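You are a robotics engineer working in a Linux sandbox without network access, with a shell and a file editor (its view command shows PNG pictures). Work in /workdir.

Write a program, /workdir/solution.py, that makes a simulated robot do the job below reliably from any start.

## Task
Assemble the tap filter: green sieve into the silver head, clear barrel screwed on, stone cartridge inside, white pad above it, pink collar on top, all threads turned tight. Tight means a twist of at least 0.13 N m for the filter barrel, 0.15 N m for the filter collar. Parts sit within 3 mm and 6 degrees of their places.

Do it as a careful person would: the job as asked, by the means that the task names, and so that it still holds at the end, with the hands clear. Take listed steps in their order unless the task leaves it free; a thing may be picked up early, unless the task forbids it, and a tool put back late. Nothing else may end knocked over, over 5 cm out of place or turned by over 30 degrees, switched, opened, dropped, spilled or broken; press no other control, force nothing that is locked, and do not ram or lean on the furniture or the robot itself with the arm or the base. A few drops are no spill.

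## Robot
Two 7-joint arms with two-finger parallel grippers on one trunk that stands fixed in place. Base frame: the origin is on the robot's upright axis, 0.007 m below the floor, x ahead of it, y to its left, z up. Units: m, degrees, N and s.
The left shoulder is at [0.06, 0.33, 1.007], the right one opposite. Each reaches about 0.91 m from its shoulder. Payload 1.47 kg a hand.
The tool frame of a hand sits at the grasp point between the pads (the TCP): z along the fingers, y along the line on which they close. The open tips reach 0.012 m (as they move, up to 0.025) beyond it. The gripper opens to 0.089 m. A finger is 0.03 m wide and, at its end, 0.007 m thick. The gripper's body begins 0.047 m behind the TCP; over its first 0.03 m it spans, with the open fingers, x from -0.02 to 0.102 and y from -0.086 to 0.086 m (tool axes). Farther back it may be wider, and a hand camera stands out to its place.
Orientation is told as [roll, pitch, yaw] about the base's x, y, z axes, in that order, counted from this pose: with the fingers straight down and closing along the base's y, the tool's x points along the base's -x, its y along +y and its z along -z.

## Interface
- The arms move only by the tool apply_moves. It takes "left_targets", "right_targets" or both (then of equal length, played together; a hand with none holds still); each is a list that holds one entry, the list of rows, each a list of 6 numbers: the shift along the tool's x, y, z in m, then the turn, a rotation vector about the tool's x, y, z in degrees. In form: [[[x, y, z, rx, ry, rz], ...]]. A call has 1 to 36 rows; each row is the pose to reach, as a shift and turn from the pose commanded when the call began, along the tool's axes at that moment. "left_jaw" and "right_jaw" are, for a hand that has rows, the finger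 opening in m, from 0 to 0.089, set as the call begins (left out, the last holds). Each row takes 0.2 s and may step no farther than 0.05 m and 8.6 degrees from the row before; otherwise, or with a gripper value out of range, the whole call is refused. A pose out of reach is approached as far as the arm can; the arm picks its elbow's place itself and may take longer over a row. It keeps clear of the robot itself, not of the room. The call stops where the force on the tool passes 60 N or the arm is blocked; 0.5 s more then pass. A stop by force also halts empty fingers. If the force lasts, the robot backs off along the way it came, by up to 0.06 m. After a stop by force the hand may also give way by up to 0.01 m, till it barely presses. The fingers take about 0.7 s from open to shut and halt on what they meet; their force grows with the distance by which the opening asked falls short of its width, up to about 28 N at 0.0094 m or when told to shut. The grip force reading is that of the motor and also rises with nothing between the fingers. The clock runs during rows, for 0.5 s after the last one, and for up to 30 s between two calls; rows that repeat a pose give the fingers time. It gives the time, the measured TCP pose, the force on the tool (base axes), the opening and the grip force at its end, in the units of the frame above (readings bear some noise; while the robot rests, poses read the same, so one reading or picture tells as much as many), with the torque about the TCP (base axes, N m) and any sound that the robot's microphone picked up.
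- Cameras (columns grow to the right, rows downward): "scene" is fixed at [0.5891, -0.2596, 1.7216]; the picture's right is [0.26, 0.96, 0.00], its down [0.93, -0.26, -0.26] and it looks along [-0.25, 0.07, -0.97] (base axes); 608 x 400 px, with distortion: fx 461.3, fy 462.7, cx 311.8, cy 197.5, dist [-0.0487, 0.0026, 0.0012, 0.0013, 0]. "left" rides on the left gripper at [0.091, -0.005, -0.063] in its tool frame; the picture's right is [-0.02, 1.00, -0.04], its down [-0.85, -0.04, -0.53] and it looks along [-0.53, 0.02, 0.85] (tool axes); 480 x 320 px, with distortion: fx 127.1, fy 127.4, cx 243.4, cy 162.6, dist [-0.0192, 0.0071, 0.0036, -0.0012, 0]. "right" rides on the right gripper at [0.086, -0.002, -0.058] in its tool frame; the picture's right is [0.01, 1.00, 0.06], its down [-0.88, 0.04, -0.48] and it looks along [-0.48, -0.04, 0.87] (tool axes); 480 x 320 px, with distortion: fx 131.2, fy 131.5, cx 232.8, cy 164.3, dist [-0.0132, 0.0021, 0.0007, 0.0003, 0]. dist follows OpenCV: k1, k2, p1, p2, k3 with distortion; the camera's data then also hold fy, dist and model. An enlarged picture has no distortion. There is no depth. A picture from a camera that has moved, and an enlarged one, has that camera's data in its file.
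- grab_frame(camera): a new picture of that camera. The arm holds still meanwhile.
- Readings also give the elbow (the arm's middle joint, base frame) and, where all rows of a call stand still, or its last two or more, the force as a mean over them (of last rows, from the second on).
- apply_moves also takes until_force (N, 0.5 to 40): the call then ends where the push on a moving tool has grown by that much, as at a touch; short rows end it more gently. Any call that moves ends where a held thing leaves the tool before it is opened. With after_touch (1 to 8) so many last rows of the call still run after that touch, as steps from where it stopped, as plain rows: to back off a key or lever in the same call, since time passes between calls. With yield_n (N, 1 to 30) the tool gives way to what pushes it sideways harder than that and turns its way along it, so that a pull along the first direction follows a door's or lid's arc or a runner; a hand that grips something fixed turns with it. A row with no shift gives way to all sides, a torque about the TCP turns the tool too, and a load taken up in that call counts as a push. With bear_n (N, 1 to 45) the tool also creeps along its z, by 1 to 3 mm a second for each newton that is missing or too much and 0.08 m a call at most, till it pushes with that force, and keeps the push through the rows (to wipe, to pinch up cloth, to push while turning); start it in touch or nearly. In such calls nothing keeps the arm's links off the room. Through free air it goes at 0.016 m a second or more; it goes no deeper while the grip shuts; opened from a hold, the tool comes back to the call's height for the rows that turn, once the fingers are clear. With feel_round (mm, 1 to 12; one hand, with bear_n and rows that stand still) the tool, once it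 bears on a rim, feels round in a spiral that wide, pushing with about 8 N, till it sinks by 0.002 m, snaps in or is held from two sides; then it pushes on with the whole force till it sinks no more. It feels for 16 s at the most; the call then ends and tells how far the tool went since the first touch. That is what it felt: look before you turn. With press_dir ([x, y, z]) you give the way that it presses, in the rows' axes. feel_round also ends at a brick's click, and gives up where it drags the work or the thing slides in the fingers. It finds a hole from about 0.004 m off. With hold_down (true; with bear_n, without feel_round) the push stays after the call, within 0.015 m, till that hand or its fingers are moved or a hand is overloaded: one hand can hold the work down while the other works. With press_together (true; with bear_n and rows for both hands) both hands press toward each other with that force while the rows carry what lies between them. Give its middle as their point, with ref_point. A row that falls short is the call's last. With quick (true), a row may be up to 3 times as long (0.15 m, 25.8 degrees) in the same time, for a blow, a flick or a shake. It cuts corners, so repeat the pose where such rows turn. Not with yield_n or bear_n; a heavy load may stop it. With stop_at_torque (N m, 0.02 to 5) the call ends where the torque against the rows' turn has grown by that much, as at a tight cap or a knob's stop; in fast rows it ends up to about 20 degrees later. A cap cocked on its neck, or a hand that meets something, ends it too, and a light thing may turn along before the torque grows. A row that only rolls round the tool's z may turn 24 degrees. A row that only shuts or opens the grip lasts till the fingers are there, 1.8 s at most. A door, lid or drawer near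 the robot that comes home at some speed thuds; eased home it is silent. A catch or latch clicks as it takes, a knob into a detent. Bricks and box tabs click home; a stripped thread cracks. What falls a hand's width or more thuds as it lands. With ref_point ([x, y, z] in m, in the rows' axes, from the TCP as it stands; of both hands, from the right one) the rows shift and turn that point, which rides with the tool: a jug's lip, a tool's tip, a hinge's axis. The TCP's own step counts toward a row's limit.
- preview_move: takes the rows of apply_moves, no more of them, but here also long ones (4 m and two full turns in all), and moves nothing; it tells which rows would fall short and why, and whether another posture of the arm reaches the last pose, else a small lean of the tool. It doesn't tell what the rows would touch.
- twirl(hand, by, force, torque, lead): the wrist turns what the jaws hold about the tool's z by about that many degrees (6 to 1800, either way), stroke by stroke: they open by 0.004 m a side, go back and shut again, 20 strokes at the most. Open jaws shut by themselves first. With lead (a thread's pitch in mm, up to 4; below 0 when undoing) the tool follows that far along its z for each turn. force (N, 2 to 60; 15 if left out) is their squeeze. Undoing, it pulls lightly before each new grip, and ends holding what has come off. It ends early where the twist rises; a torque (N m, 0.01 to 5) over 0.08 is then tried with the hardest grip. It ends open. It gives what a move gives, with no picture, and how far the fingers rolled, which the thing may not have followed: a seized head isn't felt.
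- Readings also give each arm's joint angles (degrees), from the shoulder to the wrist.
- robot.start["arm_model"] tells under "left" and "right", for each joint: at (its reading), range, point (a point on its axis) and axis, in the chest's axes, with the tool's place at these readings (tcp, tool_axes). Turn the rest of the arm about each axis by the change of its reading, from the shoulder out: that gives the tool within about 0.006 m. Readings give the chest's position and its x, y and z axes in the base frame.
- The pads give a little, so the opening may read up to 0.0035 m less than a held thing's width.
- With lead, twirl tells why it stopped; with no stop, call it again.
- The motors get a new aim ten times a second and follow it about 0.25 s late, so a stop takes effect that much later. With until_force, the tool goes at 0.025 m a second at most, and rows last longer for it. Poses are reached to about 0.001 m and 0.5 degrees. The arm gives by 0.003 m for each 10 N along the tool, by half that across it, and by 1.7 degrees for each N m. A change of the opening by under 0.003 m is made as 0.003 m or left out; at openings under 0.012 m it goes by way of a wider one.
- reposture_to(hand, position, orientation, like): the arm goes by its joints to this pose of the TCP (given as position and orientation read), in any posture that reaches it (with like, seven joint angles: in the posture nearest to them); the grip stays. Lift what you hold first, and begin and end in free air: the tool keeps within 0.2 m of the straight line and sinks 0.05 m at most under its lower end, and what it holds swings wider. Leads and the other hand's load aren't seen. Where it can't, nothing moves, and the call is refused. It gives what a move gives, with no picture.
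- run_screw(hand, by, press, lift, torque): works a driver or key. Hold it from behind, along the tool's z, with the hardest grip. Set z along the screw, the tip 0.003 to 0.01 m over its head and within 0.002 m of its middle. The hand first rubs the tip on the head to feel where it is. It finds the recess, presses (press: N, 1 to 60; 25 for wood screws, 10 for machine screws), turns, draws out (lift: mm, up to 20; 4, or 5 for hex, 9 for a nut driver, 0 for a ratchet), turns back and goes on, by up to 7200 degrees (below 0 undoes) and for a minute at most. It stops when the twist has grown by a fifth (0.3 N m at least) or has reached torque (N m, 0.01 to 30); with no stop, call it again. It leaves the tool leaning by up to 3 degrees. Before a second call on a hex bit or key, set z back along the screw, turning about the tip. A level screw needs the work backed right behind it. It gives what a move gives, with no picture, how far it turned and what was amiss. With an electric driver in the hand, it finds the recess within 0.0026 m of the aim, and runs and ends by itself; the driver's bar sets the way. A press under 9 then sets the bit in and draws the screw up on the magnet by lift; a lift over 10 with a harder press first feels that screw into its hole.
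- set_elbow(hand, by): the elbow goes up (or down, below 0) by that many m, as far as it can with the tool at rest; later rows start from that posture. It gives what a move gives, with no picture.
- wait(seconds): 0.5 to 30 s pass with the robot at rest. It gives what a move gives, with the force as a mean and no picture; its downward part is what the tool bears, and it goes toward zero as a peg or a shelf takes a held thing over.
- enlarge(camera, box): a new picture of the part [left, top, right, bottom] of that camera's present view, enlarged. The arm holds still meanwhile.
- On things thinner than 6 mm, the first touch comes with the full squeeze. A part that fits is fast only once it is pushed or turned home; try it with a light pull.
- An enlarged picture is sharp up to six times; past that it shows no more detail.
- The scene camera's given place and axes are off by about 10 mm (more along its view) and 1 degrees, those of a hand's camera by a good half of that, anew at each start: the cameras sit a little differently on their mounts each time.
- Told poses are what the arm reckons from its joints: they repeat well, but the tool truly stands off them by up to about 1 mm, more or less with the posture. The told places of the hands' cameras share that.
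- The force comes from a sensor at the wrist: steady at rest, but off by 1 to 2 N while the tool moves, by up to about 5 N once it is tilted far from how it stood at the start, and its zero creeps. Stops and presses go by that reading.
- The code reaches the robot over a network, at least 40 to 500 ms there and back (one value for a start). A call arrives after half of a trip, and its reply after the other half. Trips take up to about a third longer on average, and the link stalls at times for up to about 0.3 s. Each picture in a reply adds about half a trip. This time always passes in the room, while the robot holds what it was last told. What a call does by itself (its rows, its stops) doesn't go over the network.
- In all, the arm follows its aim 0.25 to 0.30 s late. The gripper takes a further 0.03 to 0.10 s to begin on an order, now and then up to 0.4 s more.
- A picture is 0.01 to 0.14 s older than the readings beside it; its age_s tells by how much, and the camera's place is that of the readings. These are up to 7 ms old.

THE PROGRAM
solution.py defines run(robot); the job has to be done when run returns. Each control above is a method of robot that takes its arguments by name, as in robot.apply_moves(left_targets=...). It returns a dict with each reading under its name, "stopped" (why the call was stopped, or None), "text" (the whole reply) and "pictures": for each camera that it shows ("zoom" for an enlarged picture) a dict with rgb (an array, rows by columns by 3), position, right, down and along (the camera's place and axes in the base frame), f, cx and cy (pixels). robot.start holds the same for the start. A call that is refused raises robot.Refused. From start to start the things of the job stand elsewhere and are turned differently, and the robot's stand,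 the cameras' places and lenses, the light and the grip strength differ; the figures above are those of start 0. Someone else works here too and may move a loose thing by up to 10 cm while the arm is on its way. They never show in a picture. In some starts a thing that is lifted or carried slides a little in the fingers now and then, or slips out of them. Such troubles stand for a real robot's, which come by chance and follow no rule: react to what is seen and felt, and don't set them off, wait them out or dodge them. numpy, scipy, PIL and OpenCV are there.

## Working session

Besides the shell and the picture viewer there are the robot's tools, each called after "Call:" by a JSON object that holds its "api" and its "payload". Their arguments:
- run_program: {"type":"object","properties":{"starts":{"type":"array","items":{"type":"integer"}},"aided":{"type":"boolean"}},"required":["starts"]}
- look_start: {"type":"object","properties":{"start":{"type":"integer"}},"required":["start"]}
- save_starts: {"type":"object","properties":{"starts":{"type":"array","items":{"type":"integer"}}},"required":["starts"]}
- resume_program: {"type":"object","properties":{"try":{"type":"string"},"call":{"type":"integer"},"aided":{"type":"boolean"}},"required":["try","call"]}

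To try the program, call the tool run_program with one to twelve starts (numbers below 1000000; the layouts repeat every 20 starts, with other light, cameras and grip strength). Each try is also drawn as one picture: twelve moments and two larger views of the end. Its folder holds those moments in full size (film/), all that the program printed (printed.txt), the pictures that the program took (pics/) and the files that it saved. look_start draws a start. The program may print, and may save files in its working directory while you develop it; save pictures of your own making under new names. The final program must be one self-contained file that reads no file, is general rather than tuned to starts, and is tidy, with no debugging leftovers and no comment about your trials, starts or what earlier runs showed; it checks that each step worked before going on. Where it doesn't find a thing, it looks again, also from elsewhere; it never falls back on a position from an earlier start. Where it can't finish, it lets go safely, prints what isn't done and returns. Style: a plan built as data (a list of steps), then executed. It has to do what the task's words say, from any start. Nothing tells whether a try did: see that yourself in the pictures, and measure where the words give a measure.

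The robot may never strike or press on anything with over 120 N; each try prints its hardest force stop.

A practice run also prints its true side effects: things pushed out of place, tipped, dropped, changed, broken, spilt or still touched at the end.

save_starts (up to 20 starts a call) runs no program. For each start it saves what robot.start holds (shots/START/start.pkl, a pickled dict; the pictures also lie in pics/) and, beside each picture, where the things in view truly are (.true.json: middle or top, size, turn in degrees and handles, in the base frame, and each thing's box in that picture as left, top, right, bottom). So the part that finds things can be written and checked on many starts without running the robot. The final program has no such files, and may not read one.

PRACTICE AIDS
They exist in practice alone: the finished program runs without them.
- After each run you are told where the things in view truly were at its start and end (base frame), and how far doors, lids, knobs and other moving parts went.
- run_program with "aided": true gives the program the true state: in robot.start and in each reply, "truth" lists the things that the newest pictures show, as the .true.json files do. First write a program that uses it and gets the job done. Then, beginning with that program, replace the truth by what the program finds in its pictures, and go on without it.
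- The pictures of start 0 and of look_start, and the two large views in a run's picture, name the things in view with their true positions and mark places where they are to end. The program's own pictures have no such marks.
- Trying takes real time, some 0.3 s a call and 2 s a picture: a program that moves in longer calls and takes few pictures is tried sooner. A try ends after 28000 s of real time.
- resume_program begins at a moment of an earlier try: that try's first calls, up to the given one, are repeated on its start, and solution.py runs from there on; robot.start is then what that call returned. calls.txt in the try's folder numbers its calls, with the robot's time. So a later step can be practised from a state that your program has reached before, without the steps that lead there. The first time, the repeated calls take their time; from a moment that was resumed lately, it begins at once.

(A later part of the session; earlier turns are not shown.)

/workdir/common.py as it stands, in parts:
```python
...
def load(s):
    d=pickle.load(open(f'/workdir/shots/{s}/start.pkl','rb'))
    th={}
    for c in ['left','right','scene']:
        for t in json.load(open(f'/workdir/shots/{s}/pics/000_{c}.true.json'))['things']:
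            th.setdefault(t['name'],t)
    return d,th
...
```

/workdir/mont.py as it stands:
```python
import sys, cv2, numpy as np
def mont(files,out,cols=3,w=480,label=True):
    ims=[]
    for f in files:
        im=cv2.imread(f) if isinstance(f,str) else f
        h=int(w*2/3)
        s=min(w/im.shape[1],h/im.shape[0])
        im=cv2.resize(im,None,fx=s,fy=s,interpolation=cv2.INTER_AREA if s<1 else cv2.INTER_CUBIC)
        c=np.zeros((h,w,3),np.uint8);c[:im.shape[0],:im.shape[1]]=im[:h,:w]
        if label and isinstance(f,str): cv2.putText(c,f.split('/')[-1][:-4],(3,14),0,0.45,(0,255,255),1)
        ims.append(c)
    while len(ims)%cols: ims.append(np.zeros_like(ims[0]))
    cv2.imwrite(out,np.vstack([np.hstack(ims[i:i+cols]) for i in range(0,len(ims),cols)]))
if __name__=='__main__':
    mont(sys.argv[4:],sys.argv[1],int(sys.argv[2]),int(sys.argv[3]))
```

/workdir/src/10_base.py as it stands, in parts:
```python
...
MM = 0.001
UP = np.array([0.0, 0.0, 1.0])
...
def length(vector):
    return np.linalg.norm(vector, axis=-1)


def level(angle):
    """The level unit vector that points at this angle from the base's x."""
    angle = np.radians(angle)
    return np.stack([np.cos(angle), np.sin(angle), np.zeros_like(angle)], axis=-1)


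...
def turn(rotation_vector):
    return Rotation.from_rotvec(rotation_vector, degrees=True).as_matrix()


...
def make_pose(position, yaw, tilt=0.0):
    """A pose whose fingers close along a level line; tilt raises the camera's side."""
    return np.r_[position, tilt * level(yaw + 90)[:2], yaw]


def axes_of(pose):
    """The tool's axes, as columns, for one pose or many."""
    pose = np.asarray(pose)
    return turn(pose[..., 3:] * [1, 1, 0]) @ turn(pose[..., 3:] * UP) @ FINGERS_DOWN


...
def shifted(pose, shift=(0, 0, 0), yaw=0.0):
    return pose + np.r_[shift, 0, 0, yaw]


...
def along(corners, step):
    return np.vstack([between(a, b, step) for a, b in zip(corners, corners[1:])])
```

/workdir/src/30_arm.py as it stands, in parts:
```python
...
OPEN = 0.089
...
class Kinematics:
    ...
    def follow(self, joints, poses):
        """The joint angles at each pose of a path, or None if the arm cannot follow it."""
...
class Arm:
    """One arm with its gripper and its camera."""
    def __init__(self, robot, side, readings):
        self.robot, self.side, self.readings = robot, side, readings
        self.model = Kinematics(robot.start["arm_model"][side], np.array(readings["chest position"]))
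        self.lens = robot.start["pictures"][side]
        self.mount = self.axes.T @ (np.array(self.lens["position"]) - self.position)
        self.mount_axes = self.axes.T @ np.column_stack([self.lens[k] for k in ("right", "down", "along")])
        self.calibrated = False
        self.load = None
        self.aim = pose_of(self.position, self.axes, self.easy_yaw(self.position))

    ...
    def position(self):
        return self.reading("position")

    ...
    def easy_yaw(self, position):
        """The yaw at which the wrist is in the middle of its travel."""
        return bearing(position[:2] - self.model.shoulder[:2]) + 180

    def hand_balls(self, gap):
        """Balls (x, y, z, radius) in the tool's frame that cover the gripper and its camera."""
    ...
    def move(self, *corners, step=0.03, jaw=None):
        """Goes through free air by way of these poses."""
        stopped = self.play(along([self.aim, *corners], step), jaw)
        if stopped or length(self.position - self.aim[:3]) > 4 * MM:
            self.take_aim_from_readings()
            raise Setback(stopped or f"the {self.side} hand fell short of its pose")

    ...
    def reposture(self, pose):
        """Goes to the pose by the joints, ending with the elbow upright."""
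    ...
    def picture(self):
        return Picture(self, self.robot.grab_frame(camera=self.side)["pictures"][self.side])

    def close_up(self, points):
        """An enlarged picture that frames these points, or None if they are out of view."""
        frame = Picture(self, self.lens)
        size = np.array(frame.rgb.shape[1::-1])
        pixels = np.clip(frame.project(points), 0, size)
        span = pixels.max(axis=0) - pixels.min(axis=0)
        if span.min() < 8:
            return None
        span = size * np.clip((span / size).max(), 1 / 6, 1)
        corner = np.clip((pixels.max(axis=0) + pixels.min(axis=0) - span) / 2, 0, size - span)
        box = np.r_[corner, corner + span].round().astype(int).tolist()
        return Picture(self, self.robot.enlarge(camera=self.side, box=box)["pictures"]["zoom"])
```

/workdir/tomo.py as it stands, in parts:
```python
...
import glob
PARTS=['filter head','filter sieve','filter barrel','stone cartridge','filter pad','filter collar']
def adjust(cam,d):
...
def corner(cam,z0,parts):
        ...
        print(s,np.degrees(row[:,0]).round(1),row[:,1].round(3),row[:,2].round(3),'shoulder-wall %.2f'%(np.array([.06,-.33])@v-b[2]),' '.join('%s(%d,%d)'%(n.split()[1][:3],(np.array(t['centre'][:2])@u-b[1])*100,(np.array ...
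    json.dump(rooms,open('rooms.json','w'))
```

```bash
cd /workdir && python3 - <<'EOF'
s=open('src/30_arm.py').read()
s=s.replace("""        frame = Picture(self, self.lens)
""","""        right, down, ahead = (self.axes @ self.mount_axes).T
        frame = Picture(self, {**self.lens, "position": self.position + self.axes @ self.mount,
                               "right": right, "down": down, "along": ahead})
""").replace("""        self.calibrated = False
""","""        self.camera_error = np.zeros(6)
""")
open('src/30_arm.py','w').write(s)
EOF
cat > src/40_room.py <<'EOF'
# ---------------------------------------------------------------- keeping clear of things

SILL_DEPTH, SILL_HEIGHT, SILL_THICKNESS = 0.062, 0.27, 0.04
FLAT_CLUTTER = 0.012
TRAVEL_MARGIN = 0.015


class Room:
    """The counter's corner and what stands there.

    The room's own coordinates run from where the side wall meets the front edge:
    into the counter, away from the wall, and up.
    """

    def __init__(self, corner, heading):
        self.corner, self.heading = corner, heading
        self.posts = {}

    def local(self, points):
        return (points - self.corner) @ turn(self.heading * UP)

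    def world(self, points):
        return np.asarray(points) @ turn(self.heading * UP).T + self.corner

    def mark(self, name, foot, radius, height):
        """Notes an upright cylinder that the hands have to keep clear of."""
        self.posts[name] = np.array([foot[0], foot[1], radius, height])

    def foot(self, name):
        return np.r_[self.posts[name][:2], self.corner[2]]

    def clearance(self, balls, ignore=()):
        """The distance from each ball to the wall, the sill, the posts, and the unseen rear."""
        depth, offset, height = np.moveaxis(self.local(balls[..., :3]), -1, 0)
        sill = np.hypot(np.maximum(offset - SILL_DEPTH, 0),
                        np.maximum(np.abs(height - SILL_HEIGHT) - SILL_THICKNESS / 2, 0))
        rear = max([0.25] + [self.local(self.foot(name))[0] for name in self.posts]) + 0.05
        distance = np.minimum(np.minimum(offset, sill), rear - depth)
        for name, (x, y, radius, top) in self.posts.items():
            if name not in ignore:
                aside, above = np.hypot(balls[..., 0] - x, balls[..., 1] - y) - radius, height - top
                distance = np.minimum(distance, np.hypot(np.maximum(aside, 0), np.maximum(above, 0)))
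        return distance - balls[..., 3]

    def hand_clearance(self, arm, poses, gap, ignore=()):
        """For each pose, the least distance from the hand and its load to anything."""
        poses = np.atleast_2d(poses)
        shape = arm.hand_balls(gap)
        behind_fingers = shape[:, 2] < -0.05
        if arm.load:
            shape = np.vstack([shape, arm.load.balls()])
        centres = poses[:, None, :3] + shape[:, :3] @ axes_of(poses).transpose(0, 2, 1)
        balls = np.dstack([centres, np.broadcast_to(shape[:, 3], centres.shape[:2])])
        body = balls[:, np.flatnonzero(behind_fingers)]
        over_counter = (body[..., 2] - body[..., 3]).min(axis=1) - self.corner[2] - FLAT_CLUTTER
        return np.minimum(self.clearance(balls, ignore).min(axis=1), over_counter)

    def arm_track(self, arm, joints, poses):
        """The joint angles along a path, or None if the arm cannot follow it clear of things."""
        track = arm.model.follow(joints, poses)
        if track is None:
            return None
        room = self.clearance(np.array([arm.model.balls(q) for q in [joints] + track])).min(axis=1)
        return track if room.min() >= min(0.008, room[0] - 2 * MM) else None

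    def route(self, arm, goal, gap, ignore=(), then=()):
        """The corners of a short, free way to the pose, or None.

        The arm also has to be able to go on from there through the poses in `then`.
        """
        start = arm.aim
        margin = min(TRAVEL_MARGIN, self.hand_clearance(arm, [start, goal], gap, ignore).min() - 3 * MM)
        tries = 0
        for corners in self.ways(start, goal):
            if self.hand_clearance(arm, along([start, *corners], 0.01), gap, ignore).min() >= margin:
                if self.arm_track(arm, arm.joints, along([start, *corners, *then], 0.04)):
                    return corners
                tries += 1
                if tries == 12:
                    break
        return None

    def ways(self, start, goal):
        """Ways from start to goal, shortest first: up, across (by way of a stop, or not) and down."""
        def at(pose, height):
            return shifted(pose, max(height - pose[2], 0) * UP)

        stops = [None] + [self.world([depth, offset, 0]) for depth in (-0.04, 0.08, 0.2) for offset in (0.2, 0.35, 0.5)]
        ways = [[goal]]
        for height, stop in itertools.product(self.corner[2] + np.array([0.07, 0.1, 0.13, 0.17, 0.22, 0.3]), stops):
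            leave, arrive = at(start, height), at(goal, height)
            if stop is None:
                ways += [[leave, arrive, goal], [arrive, goal], [leave, goal]]
            else:
                ways += [[leave, np.r_[stop[:2], height, turned[3:]], arrive, goal] for turned in (start, goal)]
        ways = [[b for a, b in zip([start] + way, way) if np.abs(b - a).max() > 1e-9] or [goal] for way in ways]
        return sorted(ways, key=lambda way: length(np.diff([start] + way, axis=0)[:, :3]).sum() + 0.01 * len(way))


EOF
cat > src/20_vision.py <<'EOF'
# ---------------------------------------------------------------- seeing


class Picture:
    """A picture from a hand's camera, placed by what is known of that camera's error."""

    def __init__(self, arm, data):
        self.arm, self.data, self.rgb = arm, data, data["rgb"]
        self.told_axes = np.column_stack([data[k] for k in ("right", "down", "along")])
        self.fields = {}

    @property
    def eye(self):
        return self.data["position"] + self.told_axes @ self.arm.camera_error[:3]

    @property
    def axes(self):
        return self.told_axes @ turn(self.arm.camera_error[3:])

    def project(self, points):
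        seen = (points - self.eye) @ self.axes
        x, y = (seen[..., i] / np.maximum(seen[..., 2], 1e-3) for i in (0, 1))
        if "dist" in self.data:
            k1, k2, p1, p2, _ = self.data["dist"]
            r2 = x * x + y * y
            gain = 1 + k1 * r2 + k2 * r2 * r2
            x, y = (x * gain + 2 * p1 * x * y + p2 * (r2 + 2 * x * x),
                    y * gain + 2 * p2 * x * y + p1 * (r2 + 2 * y * y))
        f = self.data["f"]
        return np.stack([self.data["cx"] + f * x, self.data["cy"] + self.data.get("fy", f) * y], axis=-1)


EOF
cat > exp/c1.py <<'EOF'
import json
ROOMS=json.loads('''__ROOMS__''')
def run(robot):
    R=dict(robot.start);T={}
    def note(r):
        for t in r.get('truth') or []: T[t['name'].split()[-1]]=t
        return r
    note(robot.start)
    meta=[]
    class W:
        start=robot.start
        def __getattr__(s,k): return lambda **kw: note(getattr(robot,k)(**kw))
    left,right=Arm(W(),'left',R),Arm(W(),'right',R)
    left.move(np.r_[0.38,0.25,1.08,left.aim[3:]])
    right.move(np.r_[0.34,max(right.position[1],-0.36),1.09,right.aim[3:]])
    left.reposture(make_pose([0.38,0.30,1.08],240))
    right.reposture(make_pose([0.28,-0.13,1.08],260))
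    right.reposture(make_pose([0.42,-0.12,1.09],200,45))
    def rec(p,tag):
        if p is not None: meta.append(dict(tag=tag,pos=right.position.tolist(),axes=right.axes.tolist(),truth={k:v['centre'] for k,v in T.items() if 'size' in v}))
    rec(right.picture(),'A');note(robot.grab_frame(camera='scene'))
    z0=T['head']['foot_top_z'][0]
    key=min(ROOMS,key=lambda k:np.abs(np.array(ROOMS[k][4])-T['head']['centre']).sum())
    th,u0,v0=ROOMS[key][:3];th=np.degrees(th)
    room=Room(u0*level(th)+v0*level(th+90)+z0*UP,th)
    names=['head','sieve','barrel','cartridge','pad','collar']
    def marks():
        for n in names: room.mark(n,T[n]['centre'],T[n]['size'][0]/2,T[n]['size'][2])
        if 'jug' in T: room.mark('jug',T['jug']['centre'],0.09,0.145)
        if 'timer' in T: room.mark('timer',T['timer']['centre'],0.032,0.06)
    marks()
    def tiles(tag):
        for u in (0.11,0.35):
            for v in (0.17,0.49):
                c=room.world([u,v,0]);d=right.axes.T@(c-right.position)-right.mount
                if -20<np.degrees(np.arctan2(-d[0],d[2]))<50:
                    rec(right.close_up(room.world([[u+a,v+b,0] for a in(-.14,.16) for b in(-.2,.2)])),tag)
    tiles('tA')
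    l=room.local(np.array([0.42,-0.12,1.09]))
    for tag,pose in (('B',make_pose([0.42,-0.12,1.09],180+th,5)),('C',make_pose(room.world([max(l[0],0.0),0.22,l[2]]),180+th,30))):
        way=room.route(right,pose,OPEN)
        if way is None: print('no way',tag);continue
        right.move(*way);rec(right.picture(),tag);tiles('t'+tag)
    marks()
    json.dump(T,open('truth0.json','w'))
    rng=np.random.default_rng(1)
    for n in names:
        got=0
        for k in range(12):
            c=room.foot(n);h=T[n]['size'][2]
            yaw=right.easy_yaw(c)+rng.uniform(-130,130)
            pose=make_pose(c+(h+rng.uniform(0.045,0.08))*UP+level(yaw)*rng.uniform(0,0.04),yaw)
            if room.hand_clearance(right,pose,0.07)[0]<0.02: continue
            way=room.route(right,pose,0.07)
            if way is None: continue
            right.move(*way,jaw=0.07)
            rec(right.close_up(c+np.array([[a,b,z] for a in(-.035,.035) for b in(-.035,.035) for z in (0,h)])),n);marks()
            got+=1
            if got==3: break
    json.dump(meta,open('meta.json','w'))
    way=room.route(right,make_pose([0.42,-0.12,1.09],200),0.07)
    if way: right.move(*way)
    print(right.joints)
EOF
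python3 - <<'EOF'
import sys; sys.path.insert(0,'/workdir')
from common import *
R=json.load(open('rooms.json'))
R['4'][2]=-0.559;R['12'][2]=-0.58;R['16'][2]=-0.519
for k in R: R[k]=R[k][:4]+[load(int(k))[1]['filter head']['centre']]
json.dump(R,open('rooms.json','w'))
s=''.join(open('src/'+f).read() for f in ['10_base.py','20_vision.py','30_arm.py','40_room.py'])+open('exp/c1.py').read().replace('__ROOMS__',json.dumps(R))
open('solution.py','w').write(s)
EOF
```

```text
(no output)
```

Call:
{"api": "run_program", "payload": {"starts": [41], "aided": true}}

```text
start 41: the program ran to its end; ended at 56 s after 40 calls; force stops 0; side effects: none; picture: runs/021_start41/film.png
truly, at the start (base frame, m): filter head middle [0.651, -0.027, 0.77], turned 16.0 degrees; filter sieve middle [0.699, 0.114, 0.768], turned 161.0 degrees; stone cartridge middle [0.578, 0.128, 0.774], turned -36.0 degrees; filter pad middle [0.909, 0.144, 0.763], turned -138.0 degrees; filter barrel middle [0.672, -0.137, 0.785], turned 105.0 degrees; filter collar middle [0.471, 0.173, 0.771], turned -17.0 degrees; dial middle [0.639, 0.298, 0.806], turned to 0.0 degrees (shut 0.0, open 355.0); kitchen timer middle [0.639, 0.298, 0.775], turned -60.0 degrees; kitchen scale tare button middle [0.441, 0.435, 0.777], slid to -0.0 (shut 0.0, open 0.002); measuring jug middle [0.8, 0.254, 0.83], turned -32.0 degrees; kitchen scale middle [0.526, 0.492, 0.767], turned -89.0 degrees
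truly, at the end (base frame, m): filter head middle [0.575, -0.023, 0.77], turned 17.0 degrees; filter sieve middle [0.699, 0.114, 0.768], turned 161.0 degrees; stone cartridge middle [0.578, 0.128, 0.774], turned -36.0 degrees; filter pad middle [0.909, 0.144, 0.763], turned -138.0 degrees; filter barrel middle [0.672, -0.137, 0.785], turned 105.0 degrees; filter collar middle [0.471, 0.173, 0.771], turned -17.0 degrees; kitchen scale tare button middle [0.441, 0.435, 0.777], slid to -0.0 (shut 0.0, open 0.002); dial middle [0.639, 0.298, 0.806], turned to 0.0 degrees (shut 0.0, open 355.0); kitchen scale middle [0.526, 0.492, 0.767], turned -89.0 degrees; kitchen timer middle [0.639, 0.298, 0.775], turned -60.0 degrees
truly, parts that move: dial turns from 0 (shut) to 355 (open) degrees: 0 at the start, 0 to 0 on the way, 0 at the end; kitchen scale tare button slides from 0 (shut) to 2 (open) mm: -0 at the start, -0 to -0 on the way, -0 at the end; rice cooker heat dial turns from 210 (shut) to 0 (open) degrees: 210 at the start, 210 to 210 on the way, 210 at the end; food cupboard door turns from 0 (shut) to 88 (open) degrees: 0 at the start, 0 to 0 on the way, 0 at the end; top drawer slides from 0 (shut) to 380 (open) mm: 0 at the start, 0 to 0 on the way, 0 at the end
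[ 28.1 -12.1   1.9 109.7   0.3  82.3  10. ]
```

```bash
cd /workdir && d=$(ls -d runs/* | tail -1); python3 mont.py tmp/a.png 5 384 $(ls $d/pics/*.png | tail -n +4)
```

```text
(no output)
```

View /workdir/tmp/a.png

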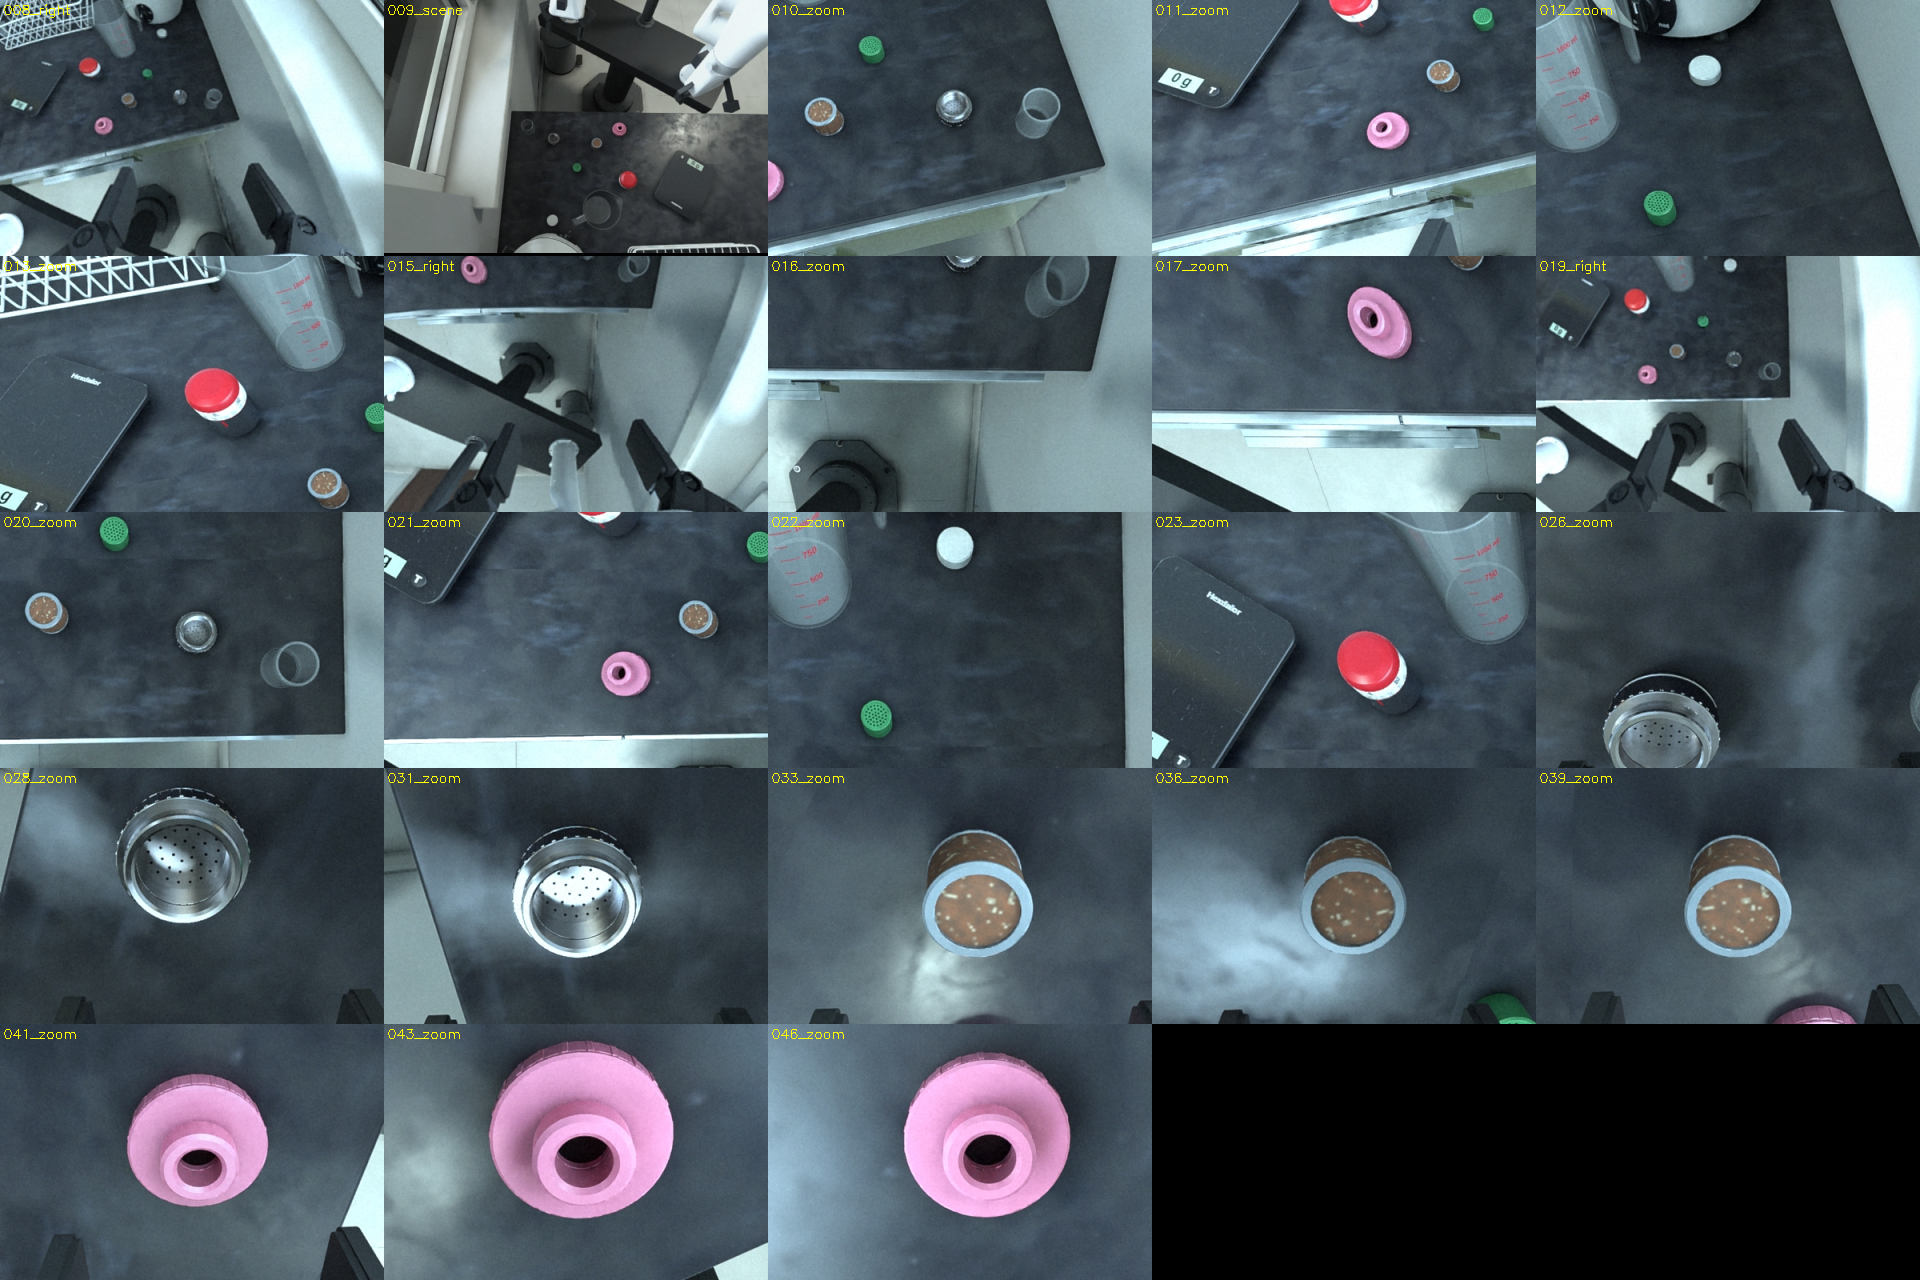

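```bash
cd /workdir && python3 - <<'EOF'
import json
s=open('exp/c1.py').read()
a=s.index("    def tiles(tag):");b=s.index("    marks()\n    json.dump(T")
s=s[:a]+'''    depth=max(room.local(np.array([0.42,-0.12,1.09]))[0],-0.03)
    for tag,off in (('B',0.42),('C',0.24)):
        for u in (0.11,0.35):
            pose=make_pose(room.world([depth+(0.04 if tag=='C' else 0),off,0.34]),180+th,15+np.degrees(np.arctan2(u-depth,0.44)))
            way=room.route(right,pose,OPEN)
            if way is None: print('no way',tag,u);continue
            right.move(*way);rec(right.picture(),tag)
            for v in (0.17,0.49):
                rec(right.close_up(room.world([[u+a,v+b,0] for a in(-.14,.16) for b in(-.2,.2)])),'t'+tag)
'''+s[b:]
s=s.replace("if got==3: break","if got==2: break").replace("    print(right.joints)\n","")
open('exp/c1.py','w').write(s)
R=json.load(open('rooms.json'))
s=''.join(open('src/'+f).read() for f in ['10_base.py','20_vision.py','30_arm.py','40_room.py'])+s.replace('__ROOMS__',json.dumps(R))
open('solution.py','w').write(s)
EOF
```

```text
(no output)
```

Call:
{"api": "run_program", "payload": {"starts": [40,41,42,44,45,46,47,48,49,51,52,53], "aided": true}}

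```text
start 40: the program ran to its end; ended at 49 s after 29 calls; force stops 0; side effects: none; picture: runs/022_start40/film.png
truly, at the start (base frame, m): filter head middle [0.377, -0.393, 0.77], turned -4.0 degrees; filter sieve middle [0.29, -0.438, 0.767], turned 91.0 degrees; stone cartridge middle [0.485, -0.142, 0.774], turned 43.0 degrees; filter pad middle [0.598, -0.332, 0.763], turned 31.0 degrees; filter barrel middle [0.403, -0.054, 0.784], turned -112.0 degrees; filter collar middle [0.34, -0.301, 0.77], turned -56.0 degrees; dial middle [0.615, -0.03, 0.805], turned to 0.0 degrees (shut 0.0, open 355.0); kitchen scale tare button middle [0.542, 0.041, 0.776], slid to -0.0 (shut 0.0, open 0.002); measuring jug middle [0.629, -0.194, 0.83], turned -115.0 degrees; kitchen timer middle [0.615, -0.03, 0.774], turned -76.0 degrees; kitchen scale middle [0.572, 0.138, 0.766], turned -50.0 degrees; rice cooker heat dial middle [0.772, -0.455, 0.808], turned to 210.0 degrees (shut 210.0, open 0.0)
truly, at the end (base frame, m): filter head middle [0.377, -0.393, 0.77], turned -4.0 degrees; filter sieve middle [0.29, -0.438, 0.767], turned 91.0 degrees; stone cartridge middle [0.485, -0.142, 0.774], turned 43.0 degrees; filter pad middle [0.598, -0.332, 0.763], turned 31.0 degrees; filter barrel middle [0.403, -0.054, 0.784], turned -112.0 degrees; filter collar middle [0.34, -0.301, 0.77], turned -56.0 degrees; measuring jug middle [0.629, -0.194, 0.83], turned -115.0 degrees; food cupboard door middle [0.253, -0.254, 0.474], turned to 0.0 degrees (shut 0.0, open 88.0); dial middle [0.615, -0.03, 0.805], turned to 0.0 degrees (shut 0.0, open 355.0); kitchen timer middle [0.615, -0.03, 0.774], turned -76.0 degrees; kitchen scale tare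 button middle [0.542, 0.041, 0.776], slid to -0.0 (shut 0.0, open 0.002); kitchen scale middle [0.572, 0.138, 0.766], turned -50.0 degrees
truly, parts that move: dial turns from 0 (shut) to 355 (open) degrees: 0 at the start, 0 to 0 on the way, 0 at the end; kitchen scale tare button slides from 0 (shut) to 2 (open) mm: -0 at the start, -0 to -0 on the way, -0 at the end; rice cooker heat dial turns from 210 (shut) to 0 (open) degrees: 210 at the start, 210 to 210 on the way, 210 at the end; food cupboard door turns from 0 (shut) to 88 (open) degrees: 0 at the start, 0 to 0 on the way, 0 at the end; top drawer slides from 0 (shut) to 380 (open) mm: 0 at the start, 0 to 0 on the way, 0 at the end
no way C 0.35

start 41: the program ran to its end; ended at 46 s after 36 calls; force stops 0; side effects: none; picture: runs/022_start41/film.png
truly, at the start (base frame, m): filter head middle [0.651, -0.027, 0.77], turned 16.0 degrees; filter sieve middle [0.699, 0.114, 0.768], turned 161.0 degrees; stone cartridge middle [0.578, 0.128, 0.774], turned -36.0 degrees; filter pad middle [0.909, 0.144, 0.763], turned -138.0 degrees; filter barrel middle [0.672, -0.137, 0.785], turned 105.0 degrees; filter collar middle [0.471, 0.173, 0.771], turned -17.0 degrees; dial middle [0.639, 0.298, 0.806], turned to 0.0 degrees (shut 0.0, open 355.0); kitchen timer middle [0.639, 0.298, 0.775], turned -60.0 degrees; kitchen scale tare button middle [0.441, 0.435, 0.777], slid to -0.0 (shut 0.0, open 0.002); measuring jug middle [0.8, 0.254, 0.83], turned -32.0 degrees; kitchen scale middle [0.526, 0.492, 0.767], turned -89.0 degrees
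truly, at the end (base frame, m): filter head middle [0.634, -0.083, 0.77], turned 15.0 degrees; filter sieve middle [0.699, 0.114, 0.768], turned 161.0 degrees; stone cartridge middle [0.578, 0.128, 0.774], turned -36.0 degrees; filter pad middle [0.909, 0.144, 0.763], turned -138.0 degrees; filter barrel middle [0.672, -0.137, 0.785], turned 105.0 degrees; filter collar middle [0.471, 0.173, 0.771], turned -17.0 degrees; kitchen scale tare button middle [0.441, 0.435, 0.777], slid to -0.0 (shut 0.0, open 0.002); dial middle [0.639, 0.298, 0.806], turned to 0.0 degrees (shut 0.0, open 355.0); kitchen scale middle [0.526, 0.492, 0.767], turned -89.0 degrees; kitchen timer middle [0.639, 0.298, 0.775], turned -60.0 degrees
truly, parts that move: dial turns from 0 (shut) to 355 (open) degrees: 0 at the start, 0 to 0 on the way, 0 at the end; kitchen scale tare button slides from 0 (shut) to 2 (open) mm: -0 at the start, -0 to -0 on the way, -0 at the end; rice cooker heat dial turns from 210 (shut) to 0 (open) degrees: 210 at the start, 210 to 210 on the way, 210 at the end; food cupboard door turns from 0 (shut) to 88 (open) degrees: 0 at the start, 0 to 0 on the way, 0 at the end; top drawer slides from 0 (shut) to 380 (open) mm: 0 at the start, 0 to 0 on the way, 0 at the end

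start 42: the program ran to its end; ended at 75 s after 44 calls; force stops 0; side effects: none; picture: runs/022_start42/film.png
truly, at the start (base frame, m): filter head middle [0.732, -0.25, 0.768], turned 110.0 degrees; filter sieve middle [0.703, -0.386, 0.766], turned -71.0 degrees; stone cartridge middle [0.683, -0.138, 0.772], turned 92.0 degrees; filter pad middle [0.606, -0.149, 0.762], turned -90.0 degrees; filter barrel middle [0.796, -0.095, 0.782], turned 78.0 degrees; filter collar middle [0.754, -0.181, 0.769], turned -51.0 degrees; kitchen scale tare button middle [0.746, 0.117, 0.776], slid to -0.0 (shut 0.0, open 0.002)
truly, at the end (base frame, m): filter head middle [0.732, -0.25, 0.768], turned 110.0 degrees; filter sieve middle [0.703, -0.386, 0.766], turned -71.0 degrees; stone cartridge middle [0.683, -0.138, 0.772], turned 92.0 degrees; filter pad middle [0.606, -0.149, 0.762], turned -90.0 degrees; filter barrel middle [0.796, -0.095, 0.782], turned 78.0 degrees; filter collar middle [0.754, -0.181, 0.769], turned -51.0 degrees
truly, parts that move: kitchen scale tare button slides from 0 (shut) to 2 (open) mm: -0 at the start, -0 to -0 on the way, -0 at the end; dial turns from 0 (shut) to 355 (open) degrees: 0 at the start, 0 to 0 on the way, 0 at the end; rice cooker heat dial turns from 210 (shut) to 0 (open) degrees: 210 at the start, 210 to 210 on the way, 210 at the end; food cupboard door turns from 0 (shut) to 88 (open) degrees: 0 at the start, 0 to 0 on the way, 0 at the end; top drawer slides from 0 (shut) to 380 (open) mm: 51.2 at the start, 51.2 to 51.2 on the way, 51.2 at the end; middle drawer slides from 0 (shut) to 380 (open) mm: 72.6 at the start, 72.6 to 72.6 on the way, 72.6 at the end

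start 44: the program ran to its end; ended at 65 s after 44 calls; force stops 0; side effects: none; picture: runs/022_start44/film.png
truly, at the start (base frame, m): filter head middle [0.598, -0.181, 0.752], turned 126.0 degrees; filter sieve middle [0.451, -0.128, 0.75], turned 116.0 degrees; stone cartridge middle [0.547, -0.289, 0.756], turned -3.0 degrees; filter pad middle [0.473, -0.325, 0.745], turned -117.0 degrees; filter barrel middle [0.617, 0.001, 0.766], turned -74.0 degrees; filter collar middle [0.49, -0.491, 0.752], turned -160.0 degrees; kitchen scale tare button middle [0.633, 0.2, 0.759], slid to -0.0 (shut 0.0, open 0.002); kitchen scale middle [0.734, 0.185, 0.749], turned -131.0 degrees; dial middle [0.743, -0.042, 0.788], turned to 0.0 degrees (shut 0.0, open 355.0); kitchen timer middle [0.743, -0.042, 0.757], turned -117.0 degrees; measuring jug middle [0.837, -0.252, 0.813], turned -133.0 degrees
truly, at the end (base frame, m): filter head middle [0.598, -0.181, 0.752], turned 126.0 degrees; filter sieve middle [0.451, -0.128, 0.75], turned 116.0 degrees; stone cartridge middle [0.547, -0.289, 0.756], turned -3.0 degrees; filter pad middle [0.473, -0.325, 0.745], turned -117.0 degrees; filter barrel middle [0.617, 0.001, 0.766], turned -74.0 degrees; filter collar middle [0.49, -0.491, 0.752], turned -160.0 degrees; kitchen scale tare button middle [0.633, 0.2, 0.759], slid to -0.0 (shut 0.0, open 0.002); dial middle [0.743, -0.042, 0.788], turned to 0.0 degrees (shut 0.0, open 355.0)
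truly, parts that move: kitchen scale tare button slides from 0 (shut) to 2 (open) mm: -0 at the start, -0 to -0 on the way, -0 at the end; dial turns from 0 (shut) to 355 (open) degrees: 0 at the start, 0 to 0 on the way, 0 at the end; rice cooker heat dial turns from 210 (shut) to 0 (open) degrees: 210 at the start, 210 to 210 on the way, 210 at the end; top drawer slides from 0 (shut) to 380 (open) mm: 0 at the start, 0 to 0 on the way, 0 at the end; food cupboard door turns from 0 (shut) to 88 (open) degrees: 0 at the start, 0 to 0 on the way, 0 at the end; middle drawer slides from 0 (shut) to 380 (open) mm: 54.6 at the start, 54.6 to 54.6 on the way, 54.6 at the end

start 45: the program ran to its end; ended at 55 s after 40 calls; force stops 0; side effects: none; picture: runs/022_start45/film.png
truly, at the start (base frame, m): filter head middle [0.646, -0.099, 0.766], turned 168.0 degrees; filter sieve middle [0.625, -0.034, 0.764], turned 95.0 degrees; stone cartridge middle [0.705, -0.282, 0.77], turned 20.0 degrees; filter pad middle [0.63, -0.272, 0.759], turned -33.0 degrees; filter barrel middle [0.789, -0.102, 0.781], turned -43.0 degrees; filter collar middle [0.609, -0.457, 0.767], turned 23.0 degrees
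truly, at the end (base frame, m): filter head middle [0.66, -0.149, 0.766], turned 165.0 degrees; filter sieve middle [0.625, -0.034, 0.764], turned 95.0 degrees; stone cartridge middle [0.705, -0.282, 0.77], turned 20.0 degrees; filter pad middle [0.63, -0.272, 0.759], turned -33.0 degrees; filter barrel middle [0.789, -0.102, 0.781], turned -43.0 degrees; filter collar middle [0.609, -0.457, 0.767], turned 23.0 degrees
truly, parts that move: kitchen scale tare button slides from 0 (shut) to 2 (open) mm: -0 at the start, -0 to -0 on the way, -0 at the end; dial turns from 0 (shut) to 355 (open) degrees: 0 at the start, 0 to 0 on the way, 0 at the end; top drawer slides from 0 (shut) to 380 (open) mm: 75.2 at the start, 75.2 to 75.2 on the way, 75.2 at the end; rice cooker heat dial turns from 210 (shut) to 0 (open) degrees: 210 at the start, 210 to 210 on the way, 210 at the end; food cupboard door turns from 0 (shut) to 88 (open) degrees: 0 at the start, 0 to 0 on the way, 0 at the end; middle drawer slides from 0 (shut) to 380 (open) mm: 75.7 at the start, 75.7 to 75.7 on the way, 75.7 at the end

start 46: the program ran to its end; ended at 50 s after 40 calls; force stops 0; side effects: none; picture: runs/022_start46/film.png
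truly, at the start (base frame, m): filter head middle [0.644, 0.165, 0.753], turned -54.0 degrees; filter sieve middle [0.46, 0.121, 0.751], turned -179.0 degrees; stone cartridge middle [0.536, 0.029, 0.757], turned -126.0 degrees; filter pad middle [0.526, -0.113, 0.746], turned 86.0 degrees; filter barrel middle [0.513, 0.128, 0.767], turned 155.0 degrees; filter collar middle [0.663, -0.05, 0.754], turned 60.0 degrees; kitchen scale tare button middle [0.59, 0.342, 0.76], slid to -0.0 (shut 0.0, open 0.002); kitchen scale middle [0.69, 0.366, 0.75], turned -109.0 degrees; top drawer middle [0.55, 0.339, 0.611], slid to 0.0267 (shut 0.0, open 0.38); measuring jug middle [0.8, -0.074, 0.813], turned -87.0 degrees; dial middle [0.819, 0.153, 0.789], turned to 0.0 degrees (shut 0.0, open 355.0)
truly, at the end (base frame, m): filter head middle [0.644, 0.165, 0.753], turned -54.0 degrees; filter sieve middle [0.46, 0.121, 0.751], turned -179.0 degrees; stone cartridge middle [0.536, 0.029, 0.757], turned -126.0 degrees; filter pad middle [0.526, -0.113, 0.746], turned 86.0 degrees; filter barrel middle [0.575, 0.077, 0.767], turned 157.0 degrees; filter collar middle [0.663, -0.05, 0.754], turned 60.0 degrees; kitchen scale tare button middle [0.59, 0.342, 0.76], slid to -0.0 (shut 0.0, open 0.002)
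truly, parts that move: kitchen scale tare button slides from 0 (shut) to 2 (open) mm: -0 at the start, -0 to -0 on the way, -0 at the end; top drawer slides from 0 (shut) to 380 (open) mm: 26.7 at the start, 26.7 to 26.7 on the way, 26.7 at the end; dial turns from 0 (shut) to 355 (open) degrees: 0 at the start, 0 to 0 on the way, 0 at the end; food cupboard door turns from 0 (shut) to 88 (open) degrees: 0 at the start, 0 to 0 on the way, 0 at the end

start 47: the program ran to its end; ended at 87 s after 48 calls; force stops 0; side effects: none; picture: runs/022_start47/film.png
truly, at the start (base frame, m): filter head middle [0.558, 0.04, 0.757], turned 33.0 degrees; filter sieve middle [0.478, 0.073, 0.755], turned -144.0 degrees; stone cartridge middle [0.534, -0.178, 0.761], turned 41.0 degrees; filter pad middle [0.526, -0.048, 0.751], turned 107.0 degrees; filter barrel middle [0.437, -0.183, 0.77], turned 112.0 degrees; filter collar middle [0.657, -0.294, 0.758], turned 36.0 degrees; kitchen scale tare button middle [0.582, 0.181, 0.765], slid to -0.0 (shut 0.0, open 0.002); dial middle [0.71, 0.041, 0.794], turned to 0.0 degrees (shut 0.0, open 355.0); kitchen scale middle [0.617, 0.276, 0.755], turned -53.0 degrees; kitchen timer middle [0.71, 0.041, 0.764], turned -51.0 degrees; measuring jug middle [0.743, -0.108, 0.819], turned -68.0 degrees
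truly, at the end (base frame, m): filter head middle [0.558, 0.04, 0.757], turned 33.0 degrees; filter sieve middle [0.478, 0.073, 0.755], turned -144.0 degrees; stone cartridge middle [0.534, -0.178, 0.761], turned 41.0 degrees; filter pad middle [0.526, -0.048, 0.751], turned 107.0 degrees; filter barrel middle [0.437, -0.183, 0.77], turned 112.0 degrees; filter collar middle [0.657, -0.294, 0.758], turned 36.0 degrees; kitchen scale tare button middle [0.582, 0.181, 0.765], slid to -0.0 (shut 0.0, open 0.002); kitchen scale middle [0.617, 0.276, 0.755], turned -53.0 degrees; measuring jug middle [0.743, -0.108, 0.819], turned -68.0 degrees; dial middle [0.71, 0.041, 0.794], turned to 0.0 degrees (shut 0.0, open 355.0)
truly, parts that move: kitchen scale tare button slides from 0 (shut) to 2 (open) mm: -0 at the start, -0 to -0 on the way, -0 at the end; dial turns from 0 (shut) to 355 (open) degrees: 0 at the start, 0 to 0 on the way, 0 at the end; top drawer slides from 0 (shut) to 380 (open) mm: 0 at the start, 0 to 0 on the way, 0 at the end; rice cooker heat dial turns from 210 (shut) to 0 (open) degrees: 210 at the start, 210 to 210 on the way, 210 at the end; food cupboard door turns from 0 (shut) to 88 (open) degrees: 0 at the start, 0 to 0 on the way, 0 at the end

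start 48: the program ran to its end; ended at 77 s after 40 calls; force stops 0; side effects: none; picture: runs/022_start48/film.png
truly, at the start (base frame, m): filter head middle [0.571, -0.359, 0.762], turned 16.0 degrees; filter sieve middle [0.448, -0.271, 0.76], turned -113.0 degrees; stone cartridge middle [0.588, -0.264, 0.766], turned -120.0 degrees; filter pad middle [0.415, -0.517, 0.755], turned -150.0 degrees; filter barrel middle [0.489, -0.196, 0.777], turned -37.0 degrees; filter collar middle [0.567, -0.533, 0.763], turned -68.0 degrees; kitchen scale tare button middle [0.678, -0.041, 0.768], slid to -0.0 (shut 0.0, open 0.002)
truly, at the end (base frame, m): filter head middle [0.571, -0.359, 0.762], turned 16.0 degrees; filter sieve middle [0.448, -0.271, 0.76], turned -113.0 degrees; stone cartridge middle [0.588, -0.264, 0.766], turned -120.0 degrees; filter pad middle [0.415, -0.517, 0.755], turned -150.0 degrees; filter barrel middle [0.489, -0.196, 0.777], turned -37.0 degrees; filter collar middle [0.567, -0.533, 0.763], turned -68.0 degrees
truly, parts that move: kitchen scale tare button slides from 0 (shut) to 2 (open) mm: -0 at the start, -0 to -0 on the way, -0 at the end; dial turns from 0 (shut) to 355 (open) degrees: 0 at the start, 0 to 0 on the way, 0 at the end; rice cooker heat dial turns from 210 (shut) to 0 (open) degrees: 210 at the start, 210 to 210 on the way, 210 at the end; food cupboard door turns from 0 (shut) to 88 (open) degrees: 0 at the start, 0 to 0 on the way, 0 at the end; top drawer slides from 0 (shut) to 380 (open) mm: 34.4 at the start, 34.4 to 34.4 on the way, 34.4 at the end
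no way B 0.35
no way C 0.35

start 49: the program ran to its end; ended at 68 s after 44 calls; force stops 0; side effects: none; picture: runs/022_start49/film.png
truly, at the start (base frame, m): filter head middle [0.464, -0.389, 0.771], turned 101.0 degrees; filter sieve middle [0.549, -0.152, 0.769], turned 3.0 degrees; stone cartridge middle [0.493, 0.01, 0.775], turned -131.0 degrees; filter pad middle [0.731, -0.436, 0.764], turned 70.0 degrees; filter barrel middle [0.624, -0.057, 0.786], turned -178.0 degrees; filter collar middle [0.466, -0.071, 0.772], turned -52.0 degrees; dial middle [0.69, 0.002, 0.806], turned to 0.0 degrees (shut 0.0, open 355.0); kitchen scale tare button middle [0.648, 0.124, 0.778], slid to -0.0 (shut 0.0, open 0.002); kitchen timer middle [0.69, 0.002, 0.776], turned -75.0 degrees; kitchen scale middle [0.686, 0.218, 0.768], turned -55.0 degrees
truly, at the end (base frame, m): filter head middle [0.464, -0.389, 0.771], turned 101.0 degrees; filter sieve middle [0.549, -0.152, 0.769], turned 3.0 degrees; stone cartridge middle [0.493, 0.01, 0.775], turned -131.0 degrees; filter pad middle [0.731, -0.436, 0.764], turned 70.0 degrees; filter barrel middle [0.624, -0.057, 0.786], turned -178.0 degrees; filter collar middle [0.466, -0.071, 0.772], turned -52.0 degrees; dial middle [0.69, 0.002, 0.806], turned to 0.0 degrees (shut 0.0, open 355.0); kitchen timer middle [0.69, 0.002, 0.776], turned -75.0 degrees; kitchen scale tare button middle [0.648, 0.124, 0.778], slid to -0.0 (shut 0.0, open 0.002); kitchen scale middle [0.686, 0.218, 0.768], turned -55.0 degrees
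truly, parts that move: dial turns from 0 (shut) to 355 (open) degrees: 0 at the start, 0 to 0 on the way, 0 at the end; kitchen scale tare button slides from 0 (shut) to 2 (open) mm: -0 at the start, -0 to -0 on the way, -0 at the end; food cupboard door turns from 0 (shut) to 88 (open) degrees: 0 at the start, 0 to 0 on the way, 0 at the end; top drawer slides from 0 (shut) to 380 (open) mm: 0 at the start, 0 to 0 on the way, 0 at the end; rice cooker heat dial turns from 210 (shut) to 0 (open) degrees: 210 at the start, 210 to 210 on the way, 210 at the end

start 51: the program ran to its end; ended at 57 s after 36 calls; force stops 0; side effects: none; picture: runs/022_start51/film.png
truly, at the start (base frame, m): filter head middle [0.472, -0.371, 0.762], turned -142.0 degrees; filter sieve middle [0.384, -0.263, 0.76], turned -112.0 degrees; stone cartridge middle [0.503, -0.502, 0.766], turned 117.0 degrees; filter pad middle [0.559, -0.386, 0.755], turned 109.0 degrees; filter barrel middle [0.496, -0.214, 0.777], turned -146.0 degrees; filter collar middle [0.553, -0.291, 0.762], turned -36.0 degrees; kitchen scale tare button middle [0.63, -0.088, 0.768], slid to -0.0 (shut 0.0, open 0.002); dial middle [0.649, -0.224, 0.797], turned to 0.0 degrees (shut 0.0, open 355.0); kitchen timer middle [0.649, -0.224, 0.766], turned -127.0 degrees; kitchen scale middle [0.709, -0.023, 0.758], turned -83.0 degrees; measuring jug middle [0.69, -0.347, 0.821], turned -129.0 degrees
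truly, at the end (base frame, m): filter head middle [0.472, -0.371, 0.762], turned -142.0 degrees; filter sieve middle [0.384, -0.263, 0.76], turned -112.0 degrees; stone cartridge middle [0.503, -0.502, 0.766], turned 117.0 degrees; filter pad middle [0.559, -0.386, 0.755], turned 109.0 degrees; filter barrel middle [0.496, -0.214, 0.777], turned -146.0 degrees; filter collar middle [0.553, -0.291, 0.762], turned -36.0 degrees; kitchen scale tare button middle [0.63, -0.088, 0.768], slid to -0.0 (shut 0.0, open 0.002); dial middle [0.649, -0.224, 0.797], turned to 0.0 degrees (shut 0.0, open 355.0); kitchen timer middle [0.649, -0.224, 0.766], turned -127.0 degrees; measuring jug middle [0.69, -0.347, 0.821], turned -129.0 degrees; kitchen scale middle [0.709, -0.023, 0.758], turned -83.0 degrees
truly, parts that move: kitchen scale tare button slides from 0 (shut) to 2 (open) mm: -0 at the start, -0 to -0 on the way, -0 at the end; dial turns from 0 (shut) to 355 (open) degrees: 0 at the start, 0 to 0 on the way, 0 at the end; rice cooker heat dial turns from 210 (shut) to 0 (open) degrees: 210 at the start, 210 to 210 on the way, 210 at the end; food cupboard door turns from 0 (shut) to 88 (open) degrees: 0 at the start, 0 to 0 on the way, 0 at the end; top drawer slides from 0 (shut) to 380 (open) mm: 0 at the start, 0 to 0 on the way, 0 at the end
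no way C 0.35

start 52: the program ran to its end; ended at 74 s after 40 calls; force stops 0; side effects: none; picture: runs/022_start52/film.png
truly, at the start (base frame, m): filter head middle [0.574, -0.226, 0.759], turned 112.0 degrees; filter sieve middle [0.407, -0.504, 0.756], turned 52.0 degrees; stone cartridge middle [0.561, -0.349, 0.763], turned 154.0 degrees; filter pad middle [0.492, -0.544, 0.752], turned -24.0 degrees; filter barrel middle [0.444, -0.424, 0.773], turned -114.0 degrees; filter collar middle [0.469, -0.347, 0.759], turned -129.0 degrees; kitchen scale tare button middle [0.708, -0.133, 0.766], slid to -0.0 (shut 0.0, open 0.002); kitchen scale middle [0.777, -0.057, 0.756], turned -75.0 degrees; dial middle [0.749, -0.265, 0.794], turned to 0.0 degrees (shut 0.0, open 355.0); top drawer middle [0.583, -0.001, 0.616], slid to 0.0648 (shut 0.0, open 0.38); measuring jug middle [0.684, -0.476, 0.819], turned -129.0 degrees; kitchen timer middle [0.749, -0.265, 0.764], turned -152.0 degrees
truly, at the end (base frame, m): filter head middle [0.574, -0.226, 0.759], turned 112.0 degrees; filter sieve middle [0.407, -0.504, 0.756], turned 52.0 degrees; stone cartridge middle [0.561, -0.349, 0.763], turned 154.0 degrees; filter pad middle [0.492, -0.544, 0.752], turned -24.0 degrees; filter barrel middle [0.444, -0.424, 0.773], turned -114.0 degrees; filter collar middle [0.469, -0.347, 0.759], turned -129.0 degrees; kitchen scale tare button middle [0.708, -0.133, 0.766], slid to -0.0 (shut 0.0, open 0.002)
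truly, parts that move: kitchen scale tare button slides from 0 (shut) to 2 (open) mm: -0 at the start, -0 to -0 on the way, -0 at the end; dial turns from 0 (shut) to 355 (open) degrees: 0 at the start, 0 to 0 on the way, 0 at the end; top drawer slides from 0 (shut) to 380 (open) mm: 64.8 at the start, 64.8 to 64.8 on the way, 64.8 at the end; food cupboard door turns from 0 (shut) to 88 (open) degrees: 0 at the start, 0 to 0 on the way, 0 at the end; rice cooker heat dial turns from 210 (shut) to 0 (open) degrees: 210 at the start, 210 to 210 on the way, 210 at the end
no way B 0.35
no way C 0.35

start 53: the program ran to its end; ended at 62 s after 32 calls; force stops 0; side effects: none; picture: runs/022_start53/film.png
truly, at the start (base frame, m): filter head middle [0.626, -0.178, 0.761], turned -54.0 degrees; filter sieve middle [0.668, -0.041, 0.759], turned -113.0 degrees; stone cartridge middle [0.669, 0.114, 0.765], turned 105.0 degrees; filter pad middle [0.823, -0.303, 0.754], turned 64.0 degrees; filter barrel middle [0.549, -0.017, 0.776], turned 89.0 degrees; filter collar middle [0.615, -0.332, 0.761], turned -121.0 degrees; kitchen scale tare button middle [0.649, 0.241, 0.767], slid to -0.0 (shut 0.0, open 0.002); measuring jug middle [0.772, -0.072, 0.82], turned -106.0 degrees; kitchen scale middle [0.745, 0.277, 0.757], turned -102.0 degrees; dial middle [0.835, 0.073, 0.796], turned to 0.0 degrees (shut 0.0, open 355.0)
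truly, at the end (base frame, m): filter head middle [0.626, -0.178, 0.761], turned -54.0 degrees; filter sieve middle [0.668, -0.041, 0.759], turned -113.0 degrees; stone cartridge middle [0.669, 0.114, 0.765], turned 105.0 degrees; filter pad middle [0.823, -0.303, 0.754], turned 64.0 degrees; filter barrel middle [0.549, -0.017, 0.776], turned 89.0 degrees; filter collar middle [0.615, -0.332, 0.761], turned -121.0 degrees; kitchen scale tare button middle [0.649, 0.241, 0.767], slid to -0.0 (shut 0.0, open 0.002)
truly, parts that move: kitchen scale tare button slides from 0 (shut) to 2 (open) mm: -0 at the start, -0 to -0 on the way, -0 at the end; dial turns from 0 (shut) to 355 (open) degrees: 0 at the start, 0 to 0 on the way, 0 at the end; food cupboard door turns from 0 (shut) to 88 (open) degrees: 0 at the start, 0 to 0 on the way, 0 at the end; rice cooker heat dial turns from 210 (shut) to 0 (open) degrees: 210 at the start, 210 to 210 on the way, 210 at the end; top drawer slides from 0 (shut) to 380 (open) mm: 0 at the start, 0 to 0 on the way, 0 at the end
```

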